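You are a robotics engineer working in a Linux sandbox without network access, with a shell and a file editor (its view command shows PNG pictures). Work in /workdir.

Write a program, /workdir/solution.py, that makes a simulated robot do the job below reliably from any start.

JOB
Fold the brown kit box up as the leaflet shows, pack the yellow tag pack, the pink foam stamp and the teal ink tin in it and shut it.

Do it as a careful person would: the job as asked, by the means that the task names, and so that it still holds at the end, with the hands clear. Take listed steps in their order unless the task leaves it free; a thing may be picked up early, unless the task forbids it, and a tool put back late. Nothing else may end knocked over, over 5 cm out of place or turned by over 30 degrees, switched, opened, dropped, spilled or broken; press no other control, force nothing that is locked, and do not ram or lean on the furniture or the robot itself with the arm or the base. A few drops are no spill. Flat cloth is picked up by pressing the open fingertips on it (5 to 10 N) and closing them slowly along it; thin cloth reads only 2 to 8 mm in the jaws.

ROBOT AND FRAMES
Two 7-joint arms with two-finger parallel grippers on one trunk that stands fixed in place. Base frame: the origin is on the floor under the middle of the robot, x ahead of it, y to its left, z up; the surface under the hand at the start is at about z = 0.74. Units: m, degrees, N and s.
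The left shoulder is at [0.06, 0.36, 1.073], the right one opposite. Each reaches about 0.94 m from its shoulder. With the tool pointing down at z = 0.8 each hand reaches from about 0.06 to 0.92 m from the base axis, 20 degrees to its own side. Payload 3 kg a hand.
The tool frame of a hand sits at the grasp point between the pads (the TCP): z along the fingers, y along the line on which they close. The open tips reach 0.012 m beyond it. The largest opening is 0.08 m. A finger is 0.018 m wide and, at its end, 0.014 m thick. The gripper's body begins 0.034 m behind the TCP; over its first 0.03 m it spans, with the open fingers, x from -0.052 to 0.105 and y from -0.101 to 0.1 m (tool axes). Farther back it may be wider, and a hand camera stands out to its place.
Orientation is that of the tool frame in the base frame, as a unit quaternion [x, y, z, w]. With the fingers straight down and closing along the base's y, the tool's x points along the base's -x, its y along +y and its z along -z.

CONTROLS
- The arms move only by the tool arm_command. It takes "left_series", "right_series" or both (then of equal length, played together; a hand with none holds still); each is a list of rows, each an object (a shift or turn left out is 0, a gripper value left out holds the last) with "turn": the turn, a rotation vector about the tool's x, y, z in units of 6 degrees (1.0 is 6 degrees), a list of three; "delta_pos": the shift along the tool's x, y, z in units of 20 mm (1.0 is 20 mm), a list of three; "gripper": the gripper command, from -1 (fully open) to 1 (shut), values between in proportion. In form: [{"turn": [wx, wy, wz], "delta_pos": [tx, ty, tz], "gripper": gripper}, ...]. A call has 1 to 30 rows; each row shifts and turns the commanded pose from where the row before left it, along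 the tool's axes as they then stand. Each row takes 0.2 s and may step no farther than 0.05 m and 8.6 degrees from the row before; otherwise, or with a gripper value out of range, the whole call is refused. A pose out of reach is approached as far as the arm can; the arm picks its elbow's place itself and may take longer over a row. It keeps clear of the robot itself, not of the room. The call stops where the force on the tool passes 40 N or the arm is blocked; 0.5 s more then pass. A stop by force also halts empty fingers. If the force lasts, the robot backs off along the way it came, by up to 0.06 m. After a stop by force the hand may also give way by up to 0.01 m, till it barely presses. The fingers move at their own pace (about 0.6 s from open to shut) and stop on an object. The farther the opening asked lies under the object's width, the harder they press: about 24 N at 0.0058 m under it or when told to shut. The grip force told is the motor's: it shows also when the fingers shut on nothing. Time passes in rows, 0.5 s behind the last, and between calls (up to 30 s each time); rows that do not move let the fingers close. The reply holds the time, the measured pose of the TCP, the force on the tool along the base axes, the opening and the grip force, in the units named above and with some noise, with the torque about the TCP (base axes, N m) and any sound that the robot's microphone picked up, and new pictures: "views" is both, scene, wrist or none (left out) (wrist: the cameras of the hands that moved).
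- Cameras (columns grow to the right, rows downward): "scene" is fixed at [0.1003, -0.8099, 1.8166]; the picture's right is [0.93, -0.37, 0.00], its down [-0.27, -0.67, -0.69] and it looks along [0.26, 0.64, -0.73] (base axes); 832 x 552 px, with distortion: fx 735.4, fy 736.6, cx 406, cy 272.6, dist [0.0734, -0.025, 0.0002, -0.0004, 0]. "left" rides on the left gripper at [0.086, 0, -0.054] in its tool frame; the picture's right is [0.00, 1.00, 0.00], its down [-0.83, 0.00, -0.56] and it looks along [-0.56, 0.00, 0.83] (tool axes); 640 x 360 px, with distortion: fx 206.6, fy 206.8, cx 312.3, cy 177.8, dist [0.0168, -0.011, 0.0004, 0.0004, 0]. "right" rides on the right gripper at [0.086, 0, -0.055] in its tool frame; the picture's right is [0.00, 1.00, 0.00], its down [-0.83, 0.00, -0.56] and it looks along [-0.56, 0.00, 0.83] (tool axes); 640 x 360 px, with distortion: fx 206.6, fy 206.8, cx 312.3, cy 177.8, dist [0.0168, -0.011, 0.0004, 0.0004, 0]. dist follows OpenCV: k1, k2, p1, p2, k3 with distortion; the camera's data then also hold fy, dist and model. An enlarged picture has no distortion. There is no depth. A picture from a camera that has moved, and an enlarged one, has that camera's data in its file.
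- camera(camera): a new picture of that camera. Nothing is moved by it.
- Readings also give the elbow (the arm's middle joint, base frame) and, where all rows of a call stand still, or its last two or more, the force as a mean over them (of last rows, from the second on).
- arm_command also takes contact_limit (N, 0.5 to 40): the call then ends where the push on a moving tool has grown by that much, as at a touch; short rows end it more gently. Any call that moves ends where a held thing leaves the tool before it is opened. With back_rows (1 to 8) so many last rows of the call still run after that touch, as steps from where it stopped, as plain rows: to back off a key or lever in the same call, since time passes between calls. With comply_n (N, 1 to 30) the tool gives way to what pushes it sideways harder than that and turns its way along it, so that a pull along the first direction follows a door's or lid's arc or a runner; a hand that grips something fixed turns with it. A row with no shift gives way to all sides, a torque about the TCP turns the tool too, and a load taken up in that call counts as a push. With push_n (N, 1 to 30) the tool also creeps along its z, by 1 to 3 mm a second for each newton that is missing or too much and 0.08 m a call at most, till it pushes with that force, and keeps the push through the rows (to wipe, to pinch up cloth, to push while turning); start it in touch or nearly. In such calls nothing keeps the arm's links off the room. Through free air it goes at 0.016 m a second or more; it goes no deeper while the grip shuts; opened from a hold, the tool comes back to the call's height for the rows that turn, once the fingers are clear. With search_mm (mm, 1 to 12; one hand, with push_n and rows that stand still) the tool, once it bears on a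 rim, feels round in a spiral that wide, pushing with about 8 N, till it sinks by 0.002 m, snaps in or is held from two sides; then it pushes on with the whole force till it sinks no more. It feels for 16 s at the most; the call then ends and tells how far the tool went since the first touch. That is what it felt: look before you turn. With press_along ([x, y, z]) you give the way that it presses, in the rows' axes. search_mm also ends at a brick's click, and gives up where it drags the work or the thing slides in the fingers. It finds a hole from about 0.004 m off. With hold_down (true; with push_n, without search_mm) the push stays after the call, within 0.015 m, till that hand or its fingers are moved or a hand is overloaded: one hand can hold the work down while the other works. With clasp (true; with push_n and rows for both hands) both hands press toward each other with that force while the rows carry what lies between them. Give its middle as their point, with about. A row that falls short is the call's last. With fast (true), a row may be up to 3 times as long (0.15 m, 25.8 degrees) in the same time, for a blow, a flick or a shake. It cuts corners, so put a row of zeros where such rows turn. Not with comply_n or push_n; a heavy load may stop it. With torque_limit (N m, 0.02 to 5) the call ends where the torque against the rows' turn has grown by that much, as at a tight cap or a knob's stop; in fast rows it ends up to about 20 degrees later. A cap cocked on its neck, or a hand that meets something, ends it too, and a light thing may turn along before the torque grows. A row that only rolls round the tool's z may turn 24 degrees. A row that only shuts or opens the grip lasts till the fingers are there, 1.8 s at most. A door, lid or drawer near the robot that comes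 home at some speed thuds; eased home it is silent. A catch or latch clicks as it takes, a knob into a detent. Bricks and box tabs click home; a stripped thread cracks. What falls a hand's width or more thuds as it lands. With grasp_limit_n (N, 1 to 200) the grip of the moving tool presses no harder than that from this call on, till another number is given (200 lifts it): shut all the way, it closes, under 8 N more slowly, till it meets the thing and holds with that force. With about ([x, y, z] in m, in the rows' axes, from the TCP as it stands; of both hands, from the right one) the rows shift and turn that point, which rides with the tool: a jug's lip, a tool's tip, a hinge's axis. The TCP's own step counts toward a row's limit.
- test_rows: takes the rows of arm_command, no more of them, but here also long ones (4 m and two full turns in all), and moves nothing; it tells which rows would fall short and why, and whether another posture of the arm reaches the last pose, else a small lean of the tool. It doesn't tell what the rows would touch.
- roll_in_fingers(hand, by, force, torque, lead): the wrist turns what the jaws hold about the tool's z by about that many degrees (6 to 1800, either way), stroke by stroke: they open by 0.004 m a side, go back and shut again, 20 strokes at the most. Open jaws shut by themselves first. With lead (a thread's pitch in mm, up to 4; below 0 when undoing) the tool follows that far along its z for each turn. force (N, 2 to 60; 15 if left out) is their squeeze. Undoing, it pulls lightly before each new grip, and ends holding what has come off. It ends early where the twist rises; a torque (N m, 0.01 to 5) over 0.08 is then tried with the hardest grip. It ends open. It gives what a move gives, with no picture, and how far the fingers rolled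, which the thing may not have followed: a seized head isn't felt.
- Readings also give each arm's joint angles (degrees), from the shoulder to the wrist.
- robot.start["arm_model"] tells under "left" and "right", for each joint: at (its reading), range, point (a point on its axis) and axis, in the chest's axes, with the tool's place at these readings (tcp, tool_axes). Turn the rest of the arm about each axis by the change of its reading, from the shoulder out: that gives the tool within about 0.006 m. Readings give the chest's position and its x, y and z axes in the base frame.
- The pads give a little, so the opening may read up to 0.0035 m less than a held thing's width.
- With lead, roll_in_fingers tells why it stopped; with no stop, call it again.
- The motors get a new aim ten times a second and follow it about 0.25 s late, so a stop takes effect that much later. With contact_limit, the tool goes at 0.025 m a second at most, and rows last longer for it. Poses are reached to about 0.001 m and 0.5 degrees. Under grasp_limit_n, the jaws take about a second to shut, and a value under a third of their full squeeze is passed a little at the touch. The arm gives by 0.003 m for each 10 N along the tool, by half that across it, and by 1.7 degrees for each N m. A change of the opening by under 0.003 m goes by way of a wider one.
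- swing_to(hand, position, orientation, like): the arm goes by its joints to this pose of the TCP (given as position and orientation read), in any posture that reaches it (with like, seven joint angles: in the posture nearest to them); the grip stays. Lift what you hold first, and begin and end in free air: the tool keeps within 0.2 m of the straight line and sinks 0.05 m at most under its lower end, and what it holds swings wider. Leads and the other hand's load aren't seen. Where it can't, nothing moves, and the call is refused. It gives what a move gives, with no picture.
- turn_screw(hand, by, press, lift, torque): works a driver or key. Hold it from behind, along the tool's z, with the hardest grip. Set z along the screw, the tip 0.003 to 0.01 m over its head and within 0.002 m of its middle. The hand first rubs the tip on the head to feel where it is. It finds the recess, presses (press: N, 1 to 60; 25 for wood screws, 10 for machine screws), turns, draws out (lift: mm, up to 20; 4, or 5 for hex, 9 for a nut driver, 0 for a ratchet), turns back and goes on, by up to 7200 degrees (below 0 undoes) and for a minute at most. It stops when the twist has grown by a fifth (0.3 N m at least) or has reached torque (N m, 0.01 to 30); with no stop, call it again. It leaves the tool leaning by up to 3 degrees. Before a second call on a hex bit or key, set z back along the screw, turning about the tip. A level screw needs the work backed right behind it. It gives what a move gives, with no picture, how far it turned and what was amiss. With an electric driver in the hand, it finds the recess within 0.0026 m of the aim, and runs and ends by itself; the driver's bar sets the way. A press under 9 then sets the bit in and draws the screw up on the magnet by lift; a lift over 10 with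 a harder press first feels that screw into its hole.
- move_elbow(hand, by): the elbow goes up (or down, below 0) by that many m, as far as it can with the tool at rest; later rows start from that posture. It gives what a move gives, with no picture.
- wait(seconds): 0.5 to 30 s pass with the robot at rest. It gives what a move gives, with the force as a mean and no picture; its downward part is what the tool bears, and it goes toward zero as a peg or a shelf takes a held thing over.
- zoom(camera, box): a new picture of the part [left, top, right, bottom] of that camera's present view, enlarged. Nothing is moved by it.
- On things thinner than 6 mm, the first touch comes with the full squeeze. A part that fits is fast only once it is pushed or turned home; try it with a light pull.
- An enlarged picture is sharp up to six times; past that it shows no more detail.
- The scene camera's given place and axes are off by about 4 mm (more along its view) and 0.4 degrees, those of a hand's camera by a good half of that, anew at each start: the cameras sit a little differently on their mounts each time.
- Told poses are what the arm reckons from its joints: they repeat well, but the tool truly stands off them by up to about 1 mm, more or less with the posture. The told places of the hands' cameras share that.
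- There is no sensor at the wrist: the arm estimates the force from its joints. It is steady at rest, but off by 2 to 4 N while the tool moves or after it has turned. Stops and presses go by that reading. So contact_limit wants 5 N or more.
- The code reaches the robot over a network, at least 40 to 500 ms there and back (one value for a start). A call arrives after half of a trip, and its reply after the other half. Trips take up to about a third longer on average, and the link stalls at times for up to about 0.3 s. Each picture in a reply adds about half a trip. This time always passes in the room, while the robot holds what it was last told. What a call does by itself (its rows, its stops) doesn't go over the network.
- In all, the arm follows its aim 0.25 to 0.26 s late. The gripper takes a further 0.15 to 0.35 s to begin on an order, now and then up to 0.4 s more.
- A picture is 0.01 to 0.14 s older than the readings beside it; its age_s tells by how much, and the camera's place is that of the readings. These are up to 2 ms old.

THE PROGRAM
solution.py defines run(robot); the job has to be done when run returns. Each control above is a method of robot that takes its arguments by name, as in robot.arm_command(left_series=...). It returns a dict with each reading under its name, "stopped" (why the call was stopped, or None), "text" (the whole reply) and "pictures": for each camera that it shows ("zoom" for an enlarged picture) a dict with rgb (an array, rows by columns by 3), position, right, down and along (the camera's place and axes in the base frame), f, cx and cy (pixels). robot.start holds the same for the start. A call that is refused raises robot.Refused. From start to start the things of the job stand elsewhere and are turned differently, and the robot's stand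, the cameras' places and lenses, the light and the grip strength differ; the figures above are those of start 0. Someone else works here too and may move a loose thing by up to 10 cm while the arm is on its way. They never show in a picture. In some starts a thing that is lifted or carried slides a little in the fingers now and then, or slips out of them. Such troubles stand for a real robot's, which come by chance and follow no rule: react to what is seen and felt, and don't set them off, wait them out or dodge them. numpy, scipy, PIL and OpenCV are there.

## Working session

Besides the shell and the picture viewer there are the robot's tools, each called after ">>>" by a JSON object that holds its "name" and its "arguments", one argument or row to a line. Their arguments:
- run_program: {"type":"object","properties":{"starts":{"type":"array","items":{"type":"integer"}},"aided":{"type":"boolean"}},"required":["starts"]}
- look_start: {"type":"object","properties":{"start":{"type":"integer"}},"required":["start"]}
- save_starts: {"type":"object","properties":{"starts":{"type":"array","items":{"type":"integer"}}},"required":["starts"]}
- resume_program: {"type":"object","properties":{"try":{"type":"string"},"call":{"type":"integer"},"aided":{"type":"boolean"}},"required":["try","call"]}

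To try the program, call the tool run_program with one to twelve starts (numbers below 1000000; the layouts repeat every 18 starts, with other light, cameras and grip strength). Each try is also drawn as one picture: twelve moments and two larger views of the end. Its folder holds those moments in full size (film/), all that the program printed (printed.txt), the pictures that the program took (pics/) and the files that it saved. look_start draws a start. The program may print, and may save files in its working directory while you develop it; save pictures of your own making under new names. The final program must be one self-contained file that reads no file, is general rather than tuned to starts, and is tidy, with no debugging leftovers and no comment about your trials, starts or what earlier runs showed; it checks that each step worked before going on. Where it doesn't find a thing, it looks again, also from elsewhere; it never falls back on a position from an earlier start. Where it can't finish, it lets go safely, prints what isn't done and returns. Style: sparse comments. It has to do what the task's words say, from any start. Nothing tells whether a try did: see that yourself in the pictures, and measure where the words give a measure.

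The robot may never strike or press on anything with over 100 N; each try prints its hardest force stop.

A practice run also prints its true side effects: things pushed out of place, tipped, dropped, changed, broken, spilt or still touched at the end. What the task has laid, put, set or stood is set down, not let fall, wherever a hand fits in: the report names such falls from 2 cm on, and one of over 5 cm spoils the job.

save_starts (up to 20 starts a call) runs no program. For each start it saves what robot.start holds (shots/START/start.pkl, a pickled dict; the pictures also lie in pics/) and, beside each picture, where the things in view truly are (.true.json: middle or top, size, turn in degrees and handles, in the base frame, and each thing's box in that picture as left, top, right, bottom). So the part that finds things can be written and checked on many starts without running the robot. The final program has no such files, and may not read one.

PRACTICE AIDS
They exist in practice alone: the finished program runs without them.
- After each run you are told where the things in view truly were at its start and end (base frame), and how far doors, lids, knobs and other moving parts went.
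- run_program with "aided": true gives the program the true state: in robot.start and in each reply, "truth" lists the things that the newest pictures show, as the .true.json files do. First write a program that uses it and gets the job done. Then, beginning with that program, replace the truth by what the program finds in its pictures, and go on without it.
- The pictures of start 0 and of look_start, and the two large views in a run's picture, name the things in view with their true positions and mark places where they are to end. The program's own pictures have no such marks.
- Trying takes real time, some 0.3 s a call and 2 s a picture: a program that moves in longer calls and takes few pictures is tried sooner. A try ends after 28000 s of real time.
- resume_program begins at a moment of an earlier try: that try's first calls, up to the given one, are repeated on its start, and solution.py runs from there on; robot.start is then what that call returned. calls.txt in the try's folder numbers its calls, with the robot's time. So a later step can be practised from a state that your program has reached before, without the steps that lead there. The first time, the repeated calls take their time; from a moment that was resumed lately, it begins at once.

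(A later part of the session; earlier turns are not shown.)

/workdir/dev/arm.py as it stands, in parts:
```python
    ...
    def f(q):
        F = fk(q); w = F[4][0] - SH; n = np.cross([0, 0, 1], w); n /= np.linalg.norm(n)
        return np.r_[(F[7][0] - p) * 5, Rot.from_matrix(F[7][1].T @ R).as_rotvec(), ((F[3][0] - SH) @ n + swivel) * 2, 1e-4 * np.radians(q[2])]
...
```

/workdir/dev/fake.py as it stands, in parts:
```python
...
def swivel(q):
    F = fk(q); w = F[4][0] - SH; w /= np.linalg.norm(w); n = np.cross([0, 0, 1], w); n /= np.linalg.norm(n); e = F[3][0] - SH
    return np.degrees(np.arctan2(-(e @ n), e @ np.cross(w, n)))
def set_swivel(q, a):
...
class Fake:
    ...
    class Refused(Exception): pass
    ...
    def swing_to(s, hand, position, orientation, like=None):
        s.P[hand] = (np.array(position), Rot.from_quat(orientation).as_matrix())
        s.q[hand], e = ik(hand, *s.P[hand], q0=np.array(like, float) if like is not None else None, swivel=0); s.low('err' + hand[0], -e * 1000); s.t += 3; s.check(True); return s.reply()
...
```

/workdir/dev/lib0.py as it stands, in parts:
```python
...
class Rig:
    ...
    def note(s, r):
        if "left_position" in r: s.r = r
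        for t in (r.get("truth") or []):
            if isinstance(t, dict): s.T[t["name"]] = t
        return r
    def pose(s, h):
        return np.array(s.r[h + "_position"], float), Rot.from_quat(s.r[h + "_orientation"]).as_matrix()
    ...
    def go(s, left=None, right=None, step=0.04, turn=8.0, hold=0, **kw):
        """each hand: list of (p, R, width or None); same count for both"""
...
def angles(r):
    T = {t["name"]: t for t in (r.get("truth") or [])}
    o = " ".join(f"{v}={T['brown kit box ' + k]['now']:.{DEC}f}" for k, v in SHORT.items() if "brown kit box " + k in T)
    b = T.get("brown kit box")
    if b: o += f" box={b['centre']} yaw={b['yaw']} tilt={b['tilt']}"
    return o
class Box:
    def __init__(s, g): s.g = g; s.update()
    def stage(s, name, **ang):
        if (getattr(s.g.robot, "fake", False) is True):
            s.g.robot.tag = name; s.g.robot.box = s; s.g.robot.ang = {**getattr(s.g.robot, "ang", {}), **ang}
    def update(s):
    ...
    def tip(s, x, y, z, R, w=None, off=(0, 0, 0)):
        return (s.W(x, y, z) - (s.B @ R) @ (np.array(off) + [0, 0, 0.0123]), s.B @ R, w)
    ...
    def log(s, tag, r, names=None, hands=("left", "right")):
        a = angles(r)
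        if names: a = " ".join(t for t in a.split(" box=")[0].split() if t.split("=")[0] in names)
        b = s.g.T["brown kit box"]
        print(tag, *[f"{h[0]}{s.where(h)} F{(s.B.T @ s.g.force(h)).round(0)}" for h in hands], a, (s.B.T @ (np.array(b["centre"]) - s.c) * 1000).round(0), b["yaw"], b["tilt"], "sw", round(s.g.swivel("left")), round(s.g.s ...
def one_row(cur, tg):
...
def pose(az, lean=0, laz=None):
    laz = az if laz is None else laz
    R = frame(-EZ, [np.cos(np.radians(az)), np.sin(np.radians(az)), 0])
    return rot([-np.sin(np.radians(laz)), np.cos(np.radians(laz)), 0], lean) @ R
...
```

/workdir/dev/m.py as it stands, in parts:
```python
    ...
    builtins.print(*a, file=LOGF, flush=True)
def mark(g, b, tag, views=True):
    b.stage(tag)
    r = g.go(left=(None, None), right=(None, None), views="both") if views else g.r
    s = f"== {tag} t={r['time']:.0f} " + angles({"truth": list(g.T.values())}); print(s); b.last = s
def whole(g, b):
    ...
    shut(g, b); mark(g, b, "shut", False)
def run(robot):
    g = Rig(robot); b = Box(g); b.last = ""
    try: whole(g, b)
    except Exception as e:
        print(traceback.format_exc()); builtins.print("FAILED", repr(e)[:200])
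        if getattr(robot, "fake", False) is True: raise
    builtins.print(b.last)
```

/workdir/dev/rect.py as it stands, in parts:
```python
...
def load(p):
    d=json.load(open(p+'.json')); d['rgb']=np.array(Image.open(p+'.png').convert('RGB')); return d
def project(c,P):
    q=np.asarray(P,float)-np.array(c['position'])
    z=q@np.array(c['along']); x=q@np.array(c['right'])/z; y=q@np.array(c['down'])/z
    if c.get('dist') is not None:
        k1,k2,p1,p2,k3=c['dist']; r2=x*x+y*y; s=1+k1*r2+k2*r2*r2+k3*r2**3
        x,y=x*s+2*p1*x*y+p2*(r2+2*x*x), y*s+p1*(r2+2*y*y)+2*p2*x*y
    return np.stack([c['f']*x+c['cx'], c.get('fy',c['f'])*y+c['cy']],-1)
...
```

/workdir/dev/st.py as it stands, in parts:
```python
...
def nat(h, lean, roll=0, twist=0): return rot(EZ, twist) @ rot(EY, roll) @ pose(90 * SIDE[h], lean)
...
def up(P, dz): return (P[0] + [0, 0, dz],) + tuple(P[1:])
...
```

```bash
cd /workdir/runs; sed -n 4,14p 048_start2/log.txt | cut -c1-170; grep -n "squeeze\|palm\|TEXT\|STOP\|SHORT\|^down l" 048_start2/log.txt | cut -c1-140; echo; tail -22 048_start16/log.txt | grep -v "^  " | cut -c1-170; tail -3 048_start16/calls.txt | cut -c1-600; echo; grep -n "squeeze\|palm\|TEXT\|STOP\|SHORT\|elbow\|^low\|^over " 048_start11/log.txt | cut -c1-150; grep -n "squeeze\|palm\|down" 034_start3/printed.txt | cut -c1-150; sed -n 56,68p 048_start3/calls.txt | cut -c1-120
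```

```text
level left 14 9 1.3 None [ 0.4  0.4 -0.1]
seesaw l[113.3  29.7  19.3] F[-1. -0.  1.] r[-85.3 -31.6   3.6] F[ 0. -0. 18.] Ls=0 Rs=-4 Lfe=0 Rfe=0 [0. 0. 8.] 180.0 4 sw 25 2
hold l[101.7  30.7  16. ] F[1. 1. 0.] r[-84.5 -30.9   3.4] F[-8. -1. 26.] Ls=15 Rs=0 Lfe=0 Rfe=0 [0. 1. 1.] 180.0 0 sw 25 7
top l[20.6 31.5 42.9] F[ 3.  1. 17.] r[-84.  -30.8   3.4] F[-7.  0. 24.] Ls=142 Rs=-0 Lfe=-14 Rfe=0 [0. 1. 1.] -180.0 0 sw 24 7
back l[65.1 32.3 59.1] F[-1. -0.  1.] r[-83.5 -30.9   3.5] F[-6.  0. 23.] Ls=85 Rs=-0 Lfe=-12 Rfe=0 [0. 1. 1.] -180.0 0 sw 25 7
pin l[74.8 32.3 14.4] F[-3.  4. 20.] r[-83.2 -31.8   3.5] F[-4.  0. 24.] Ls=85 Rs=-0 Lfe=-12 Rfe=0 [ 1. -0.  1.] -180.0 0 sw 5 7
45 l[75.3 31.7 14.4] F[-0.  2. 19.] r[-90.5 -30.1  43.8] F[-1.  2.  2.] Ls=85 Rs=-0 Lfe=-12 Rfe=0 [ 2. -1.  1.] -179.0 0 sw 5 -7
top l[75.3 31.7 14.4] F[-1.  2. 19.] r[-16.5 -31.4  33.3] F[1. 2. 4.] Ls=85 Rs=-0 Lfe=-12 Rfe=0 [ 2. -1.  1.] -179.0 0 sw 5 -7
end l[ 74.1  32.6 105.5] F[-1.  1.  1.] r[-63.6 -31.2 106.5] F[0. 3. 3.] Ls=85 Rs=-0 Lfe=-12 Rfe=0 [ 2. -1.  1.] -179.0 0 sw 7 -8
== sides t=63 Ls=85 Rs=-0 Lfe=-12 Rfe=0 Fw=0 Wt=-0 Iw=0 Lbe=-12 Rbe=1 Bw=0 Lid=-0 Lw=-0 Rw=0 Fl=0 box=[0.443, -0.049, 0.747] yaw=-179.0 tilt=0
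level right -11 -5 1.2 None [-0.2 -0.5 -1.5]
1:down l[103.7 156.2   1.3] F[-0. -0.  1.] r[ 147.1 -245.2    1.5] F[ 0.  1. -1.]  [0. 0. 1.] 180.0 0 sw 7 -1
29:SHORT left 8 5
30:down l[-49.2  76.4  15.6] F[ 0. -0.  5.] Rs=0 Lfe=90 Rfe=0 Fw=90 Wt=99 Iw=50 [1. 3. 1.] -180.0 0 sw 0 -4
31:squeeze 0.0133 l[-49.7  78.8  16.9] F[-2.  5.  8.] Rs=0 Lfe=90 Rfe=0 Fw=89 Wt=73 Iw=100 [2. 2. 1.] -180.0 0 sw 0 -4
32:squeeze 0.0115 l[-49.8  78.9  16.8] F[-2.  4.  7.] Rs=0 Lfe=90 Rfe=0 Fw=90 Wt=70 Iw=105 [2. 2. 1.] -180.0 0 sw 0 -4
33:squeeze 0.0094 l[-49.9  79.4  16.7] F[-2.  4.  7.] Rs=0 Lfe=90 Rfe=0 Fw=90 Wt=71 Iw=109 [2. 1. 1.] -179.0 0 sw -1 -4
34:TEXT ['heard: click, click']
35:palm l[-48.9  75.5   9.7] F[-4.  3. 19.] Rs=0 Lfe=90 Rfe=0 Fw=90 Wt=85 Iw=94 [2. 1. 1.] -179.0 0 sw 0 -4
67:SHORT left 9 4
68:SHORT left 11 1
89:STOPPED stopped in row 4 (left hand): the held thing left the tool; the commanded pose is now the 
101:STOPPED stopped in row 9 (left hand): the held thing left the tool; the commanded pose is now the 
129:TEXT  the arm would meet the other arm; short by 0.023 m and 6.0 degrees)']

level right 14 8 1.3 None [-1.1  0.4 -0.3]
seesaw l[113.4  28.6  17.1] F[1. 1. 0.] r[-85.3 -31.4   5.2] F[-4. -4.  8.] Ls=0 Rs=-4 Lfe=0 Rfe=0 [0. 0. 9.] 175.0 4 sw 12 11
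hold l[101.5  30.   13.3] F[ 4.  1. -3.] r[-84.4 -30.2   5.3] F[-12.  -5.  16.] Ls=17 Rs=0 Lfe=0 Rfe=0 [-0.  1.  1.] 175.0 0 sw 12 14
top l[21.3 30.9 45.8] F[ 9. -1. 11.] r[-83.7 -29.7   5.1] F[-8. -3. 14.] Ls=142 Rs=0 Lfe=-13 Rfe=0 [1. 2. 1.] 176.0 0 sw 10 14
back l[64.7 31.5 60.1] F[ 2.  1. -1.] r[-83.3 -29.6   5.1] F[-7. -3. 14.] Ls=84 Rs=0 Lfe=-10 Rfe=0 [1. 2. 1.] 176.0 0 sw 11 14
pin l[74.5 31.2 15. ] F[-1.  4. 14.] r[-84.5 -30.1   5.1] F[-5. -3. 12.] Ls=84 Rs=0 Lfe=-10 Rfe=0 [0. 0. 1.] 176.0 0 sw 5 14
TEXT  the arm would meet the other arm; short by 0.009 m and 0.0 degrees)']
Traceback (most recent call last):
RuntimeError: short

29 64.5 s arm_command
30 67.0 s arm_command
31 67.8 s arm_command

23:lowered l[ 59.8 196.1  27.9] F[1. 2. 0.] r[ 91.1 -39.7  29. ] F[-1. -2.  6.] Rs=82 Lfe=82 Rfe=86 Fw=13 Wt=8 Iw=8 [-1. -1.  1.] -174.0 0 sw 11 9
29:SHORT left 7 4
31:squeeze 0.0204 l[-49.4  77.   14.8] F[2. 1. 6.] Rs=90 Lfe=90 Rfe=90 Fw=89 Wt=88 Iw=76 [0. 4. 1.] -175.0 0 sw -3 9
32:squeeze 0.0198 l[-49.5  77.1  14.8] F[2. 1. 6.] Rs=90 Lfe=90 Rfe=90 Fw=89 Wt=86 Iw=78 [0. 3. 1.] -175.0 0 sw -3 9
33:squeeze 0.0195 l[-49.6  77.1  14.8] F[2. 1. 6.] Rs=90 Lfe=90 Rfe=90 Fw=89 Wt=85 Iw=80 [0. 3. 1.] -175.0 0 sw -3 9
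34:squeeze 0.0189 l[-49.6  77.1  14.8] F[2. 2. 6.] Rs=90 Lfe=90 Rfe=90 Fw=89 Wt=84 Iw=82 [0. 3. 1.] -175.0 0 sw -3 9
35:squeeze 0.0183 l[-49.7  77.1  14.8] F[2. 2. 7.] Rs=90 Lfe=90 Rfe=90 Fw=89 Wt=82 Iw=84 [0. 3. 1.] -175.0 0 sw -3 9
36:palm l[-49.6  77.1  10.7] F[-4.  3. 21.] Rs=90 Lfe=90 Rfe=90 Fw=89 Wt=81 Iw=86 [0. 2. 1.] -174.0 0 sw -3 9
52:elbow right 12 26 2.2 None [-1.  -0.   0.6]
63:lowered l[ -86.4 -196.3    4.8] F[ 1.  4. 18.] r[ -53.7 -337.9    4.4] F[ 2. -4. -3.] Bw=-0 Lid=0 Lw=54 Rw=93 Fl=12 [-7.  3.  2.] -174.0 0 sw 9 33
67:SHORT left 10 4
68:SHORT left 12 2
78:lowered l[-90.7  48.5  30.7] F[ 0.  1. 16.] r[ -85.  -291.1   10.6] F[-2. -3. -1.] Lbe=91 Rbe=89 Bw=3 Lid=3 Lw=54 Rw=54 Fl=90 [0. 1. 1.] -171.0 0 s
84:SHORT left 7 2
85:SHORT left 6 2
90:over 0.0474 None (array([ 0.5, -0.1, -3. ]), 0, 0)
91:low [0.8, -0.4, 0.6] (array([ 0.5,  0.2, -2.2]), 0, 0) [0.559, -0.017, 0.758]
96:over 0.0444 None (array([ 0.5, -0.5, -1. ]), 0, 0)
97:STOPPED stopped in row 4 (left hand): the force on the tool passed its limit at 40 N (the readings
98:low [-3.7, 4.5, 22.1] (array([ 1.4,  0. , -1.7]), 0, 7) [0.497, -0.057, 0.768]
99:SHORT left 10 3
100:SHORT left 11 2
105:over 0.0459 None (array([ 0.2, -0.1, -5.1]), 0, 0)
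106:low [1.1, -3.2, 1.7] (array([ -0.6,  -0.1, -12.6]), 0, 0) [0.46, -0.016, 0.769]
111:STOPPED stopped in row 6 (left hand): the force on the tool passed its limit at 40 N (the readings
122:elbow right 6 25 1.9 None [0.5 0.2 0.7]
4:down w=0.0442 f=0 l[-50.4  76.3  10.5] F[0. 1. 4.] Rs=89 Lfe=90 Rfe=91 Fw=90 Wt=81 Iw=98 [0. 0. 1.] -177.0 0 sw -1 4
7:down w=0.0442 f=0 l[-50.3  76.   10.4] F[-0.  1.  7.] Rs=89 Lfe=90 Rfe=91 Fw=90 Wt=81 Iw=98 [0. 0. 1.] -177.0 0 sw -1 4
9:down w=0.0442 f=0 l[-50.3  75.8  10.2] F[-1.  2. 11.] Rs=89 Lfe=90 Rfe=91 Fw=90 Wt=82 Iw=97 [0. 0. 1.] -177.0 0 sw -1 4
11:down w=0.0442 f=0 l[-50.3  75.5   9.9] F[-3.  4. 16.] Rs=89 Lfe=90 Rfe=91 Fw=90 Wt=86 Iw=93 [0. 0. 1.] -177.0 0 sw -1 4
56 138.7 s arm_command
57 141.3 s arm_command
58 142.7 s arm_command
59 143.4 s arm_command
60 146.5 s arm_command
61 147.9 s arm_command
62 150.2 s arm_command
63 151.6 s arm_command
64 153.6 s arm_command
65 154.3 s arm_command
66 155.5 s arm_command
67 160.2 s arm_command
68 164.8 s wait
```

```bash
cd /workdir/runs; sed -n 25,31p 048_start11/log.txt | cut -c1-120; sed -n 86,112p 048_start2/log.txt | cut -c1-150; ls 048_start3/pics | grep left.png | tail -22 | tr '\n' ' '
```

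```text
90 l[-49.9  96.   98.8] F[ 3.  0. -0.] Rs=82 Lfe=89 Rfe=88 Fw=83 Wt=6 Iw=5 [-2. -2.  1.] -173.0 0 sw 7 9
over30 l[-49.8  93.3  86.1] F[1. 1. 5.] Rs=82 Lfe=90 Rfe=91 Fw=90 Wt=14 Iw=12 [-1. -2.  1.] -173.0 0 sw 7 9
over50 l[-49.2  81.6  75.3] F[0. 1. 6.] Rs=82 Lfe=90 Rfe=93 Fw=90 Wt=33 Iw=13 [-1. -2.  1.] -173.0 0 sw 8 9
over62 l[-49.3  76.2  67.3] F[ 1. -0.  5.] Rs=82 Lfe=90 Rfe=95 Fw=90 Wt=46 Iw=13 [-1. -2.  1.] -173.0 0 sw 8 9
SHORT left 7 4
down l[-50.1  75.9  14.7] F[ 1. -0.  4.] Rs=90 Lfe=90 Rfe=90 Fw=90 Wt=98 Iw=53 [-1.  1.  1.] -174.0 0 sw -3 9
squeeze 0.0204 l[-49.4  77.   14.8] F[2. 1. 6.] Rs=90 Lfe=90 Rfe=90 Fw=89 Wt=88 Iw=76 [0. 4. 1.] -175.0 0 sw -3 9
level left 17 12 1.1 None [-0.4 -0.6  1.5]
pick yellow tag pack gap 2 az 57 -8 0.066 moved 0
down 0 [-2.2, 0.4, 0.8]
STOPPED stopped in row 4 (left hand): the held thing left the tool; the commanded pose is now the 
lifted 0.0481 0.0 stopped in row 4 (left hand): the held thing left the tool; the commanded pose is now the measured one (array([ 1.2, -8.7, 68.1]), 0
level left 12 5 1.2 None [-0.2 -0.4  0.1]
pick yellow tag pack gap 2 az 57 -8 0.066 moved 0
down 0 [-2.1, 1.3, 1.2]
lifted 0.0481 0.0481 None (array([-0.5, -0.1, -2.5]), 0, 0)
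over 0.0481 None (array([-1. , -0.5, -2.8]), 0, 8)
low [-2.4, 0.5, 5.2] (array([-1.2, -0.3, -2.6]), 0, 7) [0.496, 0.085, 0.761]
packed yellow tag pack [33. -4. 12.] 179.0 0
pick pink foam stamp gap 23 az 95 0 0.063 moved 0
down 0 [-1.0, 0.6, -0.1]
lifted 0.0443 0.0443 None (array([-0.3, -0.4, -5.7]), 0, 0)
STOPPED stopped in row 9 (left hand): the held thing left the tool; the commanded pose is now the 
over 0.0 stopped in row 9 (left hand): the held thing left the tool; the commanded pose is now the measured one (array([237.1, -39.4,  -5.8]), 6, 0)
pick pink foam stamp gap 24 az 95 0 0.063 moved 60
pick pink foam stamp gap 11 az 90 0 0.063 moved 0
down 0 [-0.8, -0.1, 0.2]
lifted 0.0443 0.0443 None (array([-0.1,  0.5, -3.8]), 0, 180)
over 0.0443 None (array([-0.5,  0.5, -3.4]), 0, 180)
low [-1.0, 0.0, 1.7] (array([ 0.2,  0.5, -3.6]), 0, 180) [0.428, 0.059, 0.76]
packed pink foam stamp [-33. -32.  13.] 89.0 180
pick teal ink tin gap 111 az 101 0 0.066 moved 0
down 0 [-1.1, 0.2, 0.1]
lifted 0.0457 0.0457 None (array([ 0. , -0.5, -3.6]), -40, 0)
153_left.png 155_left.png 157_left.png 158_left.png 160_left.png 162_left.png 163_left.png 165_left.png 167_left.png 168_left.png 170_left.png 172_left.png 173_left.png 175_left.png 177_left.png 178_left.png 180_left.png 182_left.png 191_left.png 192_left.png 195_left.png 198_left.png 
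```

```bash
cd /workdir/dev; cat > rec.py <<'E'

# ---- development harness: records every call; replays a recording up to the moment a resumed try begins
import pickle as _pk, builtins as _bi, os as _os, traceback as _tb
_LOG = []
def print(*a, **k):
    if not _LOG: _LOG.append(open("log.txt", "w"))
    _bi.print(*a, file=_LOG[0], flush=True)
def _pack(r):
    r = dict(r); r["pictures"] = {k: {**p, "rgb": cv2.imencode(".png", p["rgb"], [cv2.IMWRITE_PNG_COMPRESSION, 1])[1]} for k, p in (r.get("pictures") or {}).items()}; return r
def _unpack(r):
    r = dict(r); r["pictures"] = {k: {**p, "rgb": cv2.imdecode(p["rgb"], 1)} for k, p in (r.get("pictures") or {}).items()}; return r
def _load(path):
    out = []
    with open(path, "rb") as f:
        while True:
            try: out.append(_pk.load(f))
            except EOFError: return out
class _Proxy:
    fake = False
    def __init__(s, robot):
        s.robot = robot; s.Refused = robot.Refused; s.f = open("rec.pkl", "wb"); s.old = []; s.i = 0; s.start = robot.start; s.T = {}
        if robot.start["time"] > 0:
            old = _load(f"/workdir/runs/{_FROM}/rec.pkl")
            k = min(range(len(old)), key=lambda i: abs(old[i][2].get("time", -9) - robot.start["time"]))
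            s.old = old[:k + 1]; s.start = _unpack(old[0][2]); _bi.print("replaying", k, "calls")
        s.keep(("start", {}, s.old[0][2] if s.old else _pack(s.start), None))
    def keep(s, e):
        _pk.dump(e, s.f); s.f.flush()
        for t in e[2].get("truth") or []: s.T[t["name"]] = t
    def __getattr__(s, name):
        def call(**kw):
            s.i += 1
            if s.i < len(s.old):
                e = s.old[s.i]
                if e[0] != name: raise SystemError(f"replay: call {s.i} was {e[0]}, now {name}")
                s.keep(e)
                if "refused" in e[2]: raise s.Refused(e[2]["refused"])
                return _unpack(e[2])
            if s.i == len(s.old): print("---- live from call", s.i)
            try: r = getattr(s.robot, name)(**kw)
            except s.Refused as e:
                s.keep((name, kw, {"refused": str(e)}, _TAG[0])); raise
            s.keep((name, kw, _pack(r), _TAG[0])); return r
        return call
_TAG = [None]
_run = run
def run(robot):
    if getattr(robot, "fake", False) is True: return _run(robot)
    P = _Proxy(robot)
    try: _run(P)
    except Exception as e:
        print(_tb.format_exc()); _bi.print("FAILED", repr(e)[:200])
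    _bi.print("END", _TAG[0], "call", P.i, angles({"truth": list(P.T.values())}))
E
cat > mk.sh <<'E'
#!/bin/bash
# FROM=048_start3 mk.sh files...
cd /workdir/dev; (cat "$@"; echo "_FROM = '$FROM'"; cat rec.py) > ../solution.py; python3 -m py_compile ../solution.py
E
python3 - <<'E'
s=open('m.py').read()
s=s[s.index('def mark'):s.index('def run')]+'''def run(robot):
    g = Rig(robot); b = Box(g); whole(g, b)
'''
open('m.py','w').write(s)
s=open('lib0.py').read()
s=s.replace('''    def stage(s, name, **ang):
''','''    def stage(s, name, **ang):
        _TAG[0] = name
''')
s=s.replace('print(tag, *[f','print(getattr(s.g.robot, "i", 0), tag, *[f')
open('lib0.py','w').write(s)
E
cat > e16.py <<'E'
def run(robot):
    g = Rig(robot); b = Box(g)
    print(_os.getcwd(), _os.path.exists("/workdir/runs/048_start3/log.txt"))
    print(robot.start["arm_model"]["right"]); print(robot.start["arm_model"]["left"])
    import sys; sys.path.insert(0, "/workdir/dev")
    g.go(left=b.tip(-0.08, 0.08, 0.12, nat("left", 10), 0.08), right=b.tip(-0.08, -0.1, 0.12, nat("right", 10), 0.08))
    for h, sw in (("right", 30), ("left", 20), ("right", -10), ("right", 45), ("left", 0)):
        q = set_swivel(np.array(g.r[h + "_joint angles"]), sw); p, R = g.cmd[h]; t = g.r["time"]
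        r = g.note(robot.swing_to(hand=h, position=p.tolist(), orientation=Rot.from_matrix(R).as_quat().tolist(), like=q.tolist()))
        print(h, sw, round(g.swivel(h)), q.round(), r[h + "_joint angles"], (g.pose(h)[0] - p) * 1000, round(r["time"] - t, 1), r["text"][-100:])
        g.go(**{h: [up(g.cmd[h], 0.02), g.cmd[h]]}); print(round(g.swivel(h)), (g.pose(h)[0] - p) * 1000)
    g.go(left=b.tip(-0.08, 0.08, 0.12, nat("left", 10), 0.08), right=b.tip(-0.08, -0.1, 0.12, nat("right", 10), 0.08), hold=25); print(g.swivel("left"), g.swivel("right"))
E
(sed -n '/^SH = /,/^def cyl/p' arm.py | head -n -1; sed -n '/^def swivel/,/^class Fake/p' fake.py | head -n -1) > /tmp/a.py; ./mk.sh lib0.py /tmp/a.py st.py e16.py
```

```text
(no output)
```

>>> {"name": "run_program", "arguments": {
  "starts": [2],
  "aided": true
}}

```text
start 2: the program ran to its end; ended at 31 s after 12 calls; force stops 0; side effects: none; picture: runs/049_start2/film.png
truly, at the start (base frame, m): brown kit box middle [0.521, -0.045, 0.747], turned 180.0 degrees; yellow tag pack middle [0.678, 0.225, 0.755], turned 147.0 degrees; brown kit box inside top [0.521, -0.047, 0.749], turned 180.0 degrees; pink foam stamp middle [0.391, 0.297, 0.756], turned -85.0 degrees; teal ink tin middle [0.472, 0.339, 0.756], turned -29.0 degrees; brown kit box right side middle [0.402, -0.045, 0.747], turned to 0.0 degrees (shut 90.0, open 0.0); brown kit box back wall middle [0.52, -0.153, 0.747], turned to -0.0 degrees (shut 90.0, open 0.0); brown kit box right back ear middle [0.402, -0.152, 0.747], turned to 0.0 degrees (shut 90.0, open 0.0); brown kit box front wall middle [0.521, 0.063, 0.747], turned to -0.0 degrees (shut 90.0, open 0.0); black work board middle [0.611, -0.067, 0.743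], turned -90.0 degrees; brown kit box right front ear middle [0.403, 0.063, 0.747], turned to -0.0 degrees (shut 90.0, open 0.0); brown kit box left side middle [0.639, -0.045, 0.747], turned to 0.0 degrees (shut 90.0, open 0.0); brown kit box wall top middle [0.521, 0.093, 0.747], turned to -0.0 degrees (shut 90.0, open 0.0); brown kit box left back ear middle [0.638, -0.153, 0.747], turned to 0.0 degrees (shut 90.0, open 0.0); brown kit box lid middle [0.52, -0.256, 0.747], turned to 0.0 degrees (shut 90.0, open 0.0); brown kit box inner wall middle [0.521, 0.123, 0.747], turned to -0.0 degrees (shut 90.0, open 0.0)
truly, at the end (base frame, m): brown kit box middle [0.521, -0.045, 0.747], turned 180.0 degrees; yellow tag pack middle [0.678, 0.225, 0.755], turned 147.0 degrees; brown kit box inside top [0.521, -0.047, 0.749], turned 180.0 degrees; pink foam stamp middle [0.391, 0.297, 0.756], turned -85.0 degrees; teal ink tin middle [0.472, 0.339, 0.756], turned -29.0 degrees; brown kit box right back ear middle [0.402, -0.152, 0.747], turned to 0.0 degrees (shut 90.0, open 0.0); brown kit box right front ear middle [0.403, 0.063, 0.747], turned to -0.0 degrees (shut 90.0, open 0.0); brown kit box back wall middle [0.52, -0.153, 0.747], turned to -0.0 degrees (shut 90.0, open 0.0); brown kit box front wall middle [0.521, 0.063, 0.747], turned to -0.0 degrees (shut 90.0, open 0.0); brown kit box right side middle [0.402, -0.045, 0.747], turned to 0.0 degrees (shut 90.0, open 0.0); brown kit box wall top middle [0.521, 0.093, 0.747], turned to -0.0 degrees (shut 90.0, open 0.0); brown kit box right lid wing middle [0.413, -0.259, 0.747], turned to 0.0 degrees (shut 90.0, open 0.0); brown kit box inner wall middle [0.521, 0.123, 0.747], turned to -0.0 degrees (shut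 90.0, open 0.0); brown kit box lid middle [0.52, -0.256, 0.747], turned to 0.0 degrees (shut 90.0, open 0.0); black work board middle [0.611, -0.067, 0.743], turned -90.0 degrees; brown kit box left back ear middle [0.638, -0.153, 0.747], turned to 0.0 degrees (shut 90.0, open 0.0)
truly, parts that move: brown kit box right side turns from 90 (shut) to 0 (open) degrees: 0 at the start, 0 to 0 on the way, 0 at the end; brown kit box back wall turns from 90 (shut) to 0 (open) degrees: -0 at the start, -0 to -0 on the way, -0 at the end; brown kit box right back ear turns from 90 (shut) to 0 (open) degrees: 0 at the start, 0 to 0 on the way, 0 at the end; brown kit box front wall turns from 90 (shut) to 0 (open) degrees: -0 at the start, -0 to -0 on the way, -0 at the end; brown kit box right front ear turns from 90 (shut) to 0 (open) degrees: -0 at the start, -0 to -0 on the way, -0 at the end; brown kit box left side turns from 90 (shut) to 0 (open) degrees: 0 at the start, 0 to 0 on the way, 0 at the end; brown kit box wall top turns from 90 (shut) to 0 (open) degrees: -0 at the start, -0 to -0 on the way, -0 at the end; brown kit box left back ear turns from 90 (shut) to 0 (open) degrees: 0 at the start, 0 to 0 on the way, 0 at the end
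END None call 12 Ls=0 Rs=0 Rfe=-0 Fw=-0 Wt=-0 Iw=-0 Lbe=0 Rbe=0 Bw=-0 Lid=0 Rw=0 box=[0.521, -0.045, 0.747] yaw=180.0 tilt=0
```

```bash
cd /workdir/runs; ls 049_start2; cut -c1-1800 049_start2/log.txt
```

```text
calls.txt
film
film.png
log.txt
pics
printed.txt
rec.pkl
solution.py
/workdir/runs/049_start2 True
{'at': [29.87, -4.18, 4.77, 128.49, 0.48, 55.77, 34.17], 'range': [[-164.0, 164.0], [-99.0, 99.0], [-164.0, 164.0], [6.0, 174.0], [-164.0, 164.0], [-33.0, 179.0], [-209.0, 119.0]], 'point': [[0.06, -0.36, 0.0], [0.06, -0.36, 0.0], [0.04, -0.3715, 0.3152], [0.1077, -0.3247, 0.3211], [0.4075, -0.1188, 0.1727], [0.4075, -0.1188, 0.1727], [0.4799, -0.0691, 0.0656]], 'axis': [[0.0, 0.0, 1.0], [-0.498, 0.8672, 0.0], [-0.0632, -0.0363, 0.9973], [-0.5682, 0.8228, -0.0061], [0.6815, 0.4665, -0.5639], [-0.5644, 0.8255, 0.0008], [-0.0019, -0.0003, -1.0]], 'slides': [False, False, False, False, False, False, False], 'tcp': [0.4797, -0.0692, -0.0344], 'tool_axes': [[-1.0, -0.0032, 0.0019], [-0.0032, 1.0, -0.0003], [-0.0019, -0.0003, -1.0]]}
{'at': [3.84, -34.81, 2.89, 149.29, 1.82, 65.52, 5.49], 'range': [[-164.0, 164.0], [-99.0, 99.0], [-164.0, 164.0], [6.0, 174.0], [-164.0, 164.0], [-33.0, 179.0], [-209.0, 119.0]], 'point': [[0.06, 0.36, 0.0], [0.06, 0.36, 0.0], [-0.12, 0.3721, 0.2595], [-0.0527, 0.3634, 0.3065], [0.3289, 0.3243, 0.2223], [0.3289, 0.3243, 0.2223], [0.4164, 0.3159, 0.1152]], 'axis': [[0.0, 0.0, -1.0], [0.067, 0.9978, 0.0], [0.5695, -0.0382, -0.8211], [0.1083, 0.9937, 0.0288], [-0.9058, 0.0867, 0.4148], [0.0952, 0.9955, -0.0001], [0.0004, 0.0001, 1.0]], 'slides': [False, False, False, False, False, False, False], 'tcp': [0.4164, 0.3159, 0.0152], 'tool_axes': [[-1.0, -0.0004, 0.0004], [-0.0004, 1.0, -0.0001], [-0.0004, -0.0001, -1.0]]}
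right 30 29 [-63.  30.  81. 150. -44.  30. -34.] [-62.8, 29.5, 81.3, 149.8, -43.0, 29.2, -34.9] [ 0.5    -0.1641 -0.0131] 3.5 tion: [-0.0, -0.0002, 1.0729]
chest axes: [[1.0, 0.0, 0.0], [0.0, 1.0, 0.0001], [0.0, -0.0001, 1.0]]
29 [0.2    0.2359 0.0869]
left 20 20 [-27.  23.  62. 141. -28.  26. -33.] [-27.7, 22.5, 62.3, 140.8, -27.1, 25.3, -34.0] [ 0.1     0.0641 -0.2131] 2.4 n: [-0.0001, -0.0001, 1.0729]
chest axes: [[1.0, 0.0, 0.0001], [0.0, 1.0, 0.0], [-0.0001, 0.0, 1.0]]
20 [ 0.6    -0.1359  0.4869]
right -10 -7 [109.  10. -77. 150.  42.  29. -95.] [105.8, 7.6, -74.6, 150.7, 37.1, 26.6, -91.7] [ 0.     -0.1641  0.0869] 5.7 [0.0001, -0.0, 1.0729]
chest axes: [[1.0, 0.0, -0.0001], [0.0, 1.0, -0.0001], [0.0001, 0.0001, 1.0]]
6 [-0.1     0.1359 -0.3131]
right 45 43 [115. -45. -97. 147. -61.  41. -23.] [114.9, -43.3, -97.2, 147.7, -60.1, 39.4, -23.7] [ 0.6    -0.3641 -0.1131] 2.4 0001, -0.0001, 1.0729]
chest axes: [[1.0, 0.0, 0.0001], [0.0, 1.0, -0.0001], [-0.0001, 0.0001, 1.0]]
43 [ 0.5    -0.0641  0.1869]
left 0 0 [ 38.   9.   2. 141.  19.  24. -67.] [38.9, 9.5, 1.1, 141.3, 18.7, 24.1, -67.0] [0.3    0.3641 0.1869] 2.7 st position: [-0.0, -0.0001, 1.0729]
chest axes: [[1.0, 0.0, 0.0], [0.0, 1.0, 0.0], [0.0, 0.0, 1.0]]
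0 [ 0.5    -0.0359  0.2869]
0.23030368667656342 42.63061877345396
```

```bash
cd /workdir/dev; cat > t.py <<'E'
from rect import *
from PIL import ImageDraw
res=0.004; Xs=np.arange(0.2,1.25,res); Ys=np.arange(0.9,-0.0,-res); X,Y=np.meshgrid(Xs,Ys); P=np.stack([X,Y,0*X+0.74],-1); ims=[]
for n in range(18):
    c=load(f'/workdir/shots/{n}/pics/000_left'); uv=project(c,P).astype(np.float32)
    im=cv2.remap(c['rgb'],uv[...,0],uv[...,1],cv2.INTER_LINEAR); im=np.clip(im*(150/np.percentile(im,80)),0,255).astype(np.uint8)
    I=Image.fromarray(im); d=ImageDraw.Draw(I)
    for y in (0.5,0.6,0.7):
        r=(0.9-y)/res
        for x in range(0,I.width,20): d.line([(x,r),(x+4,r)],fill=(255,0,0))
    d.text((2,2),str(n),fill=(255,255,0)); ims.append(np.array(I))
Image.fromarray(np.vstack([np.hstack(ims[i:i+6]) for i in (0,6,12)])).save('/tmp/s.png')
E
python3 t.py
```

```text
(no output)
```

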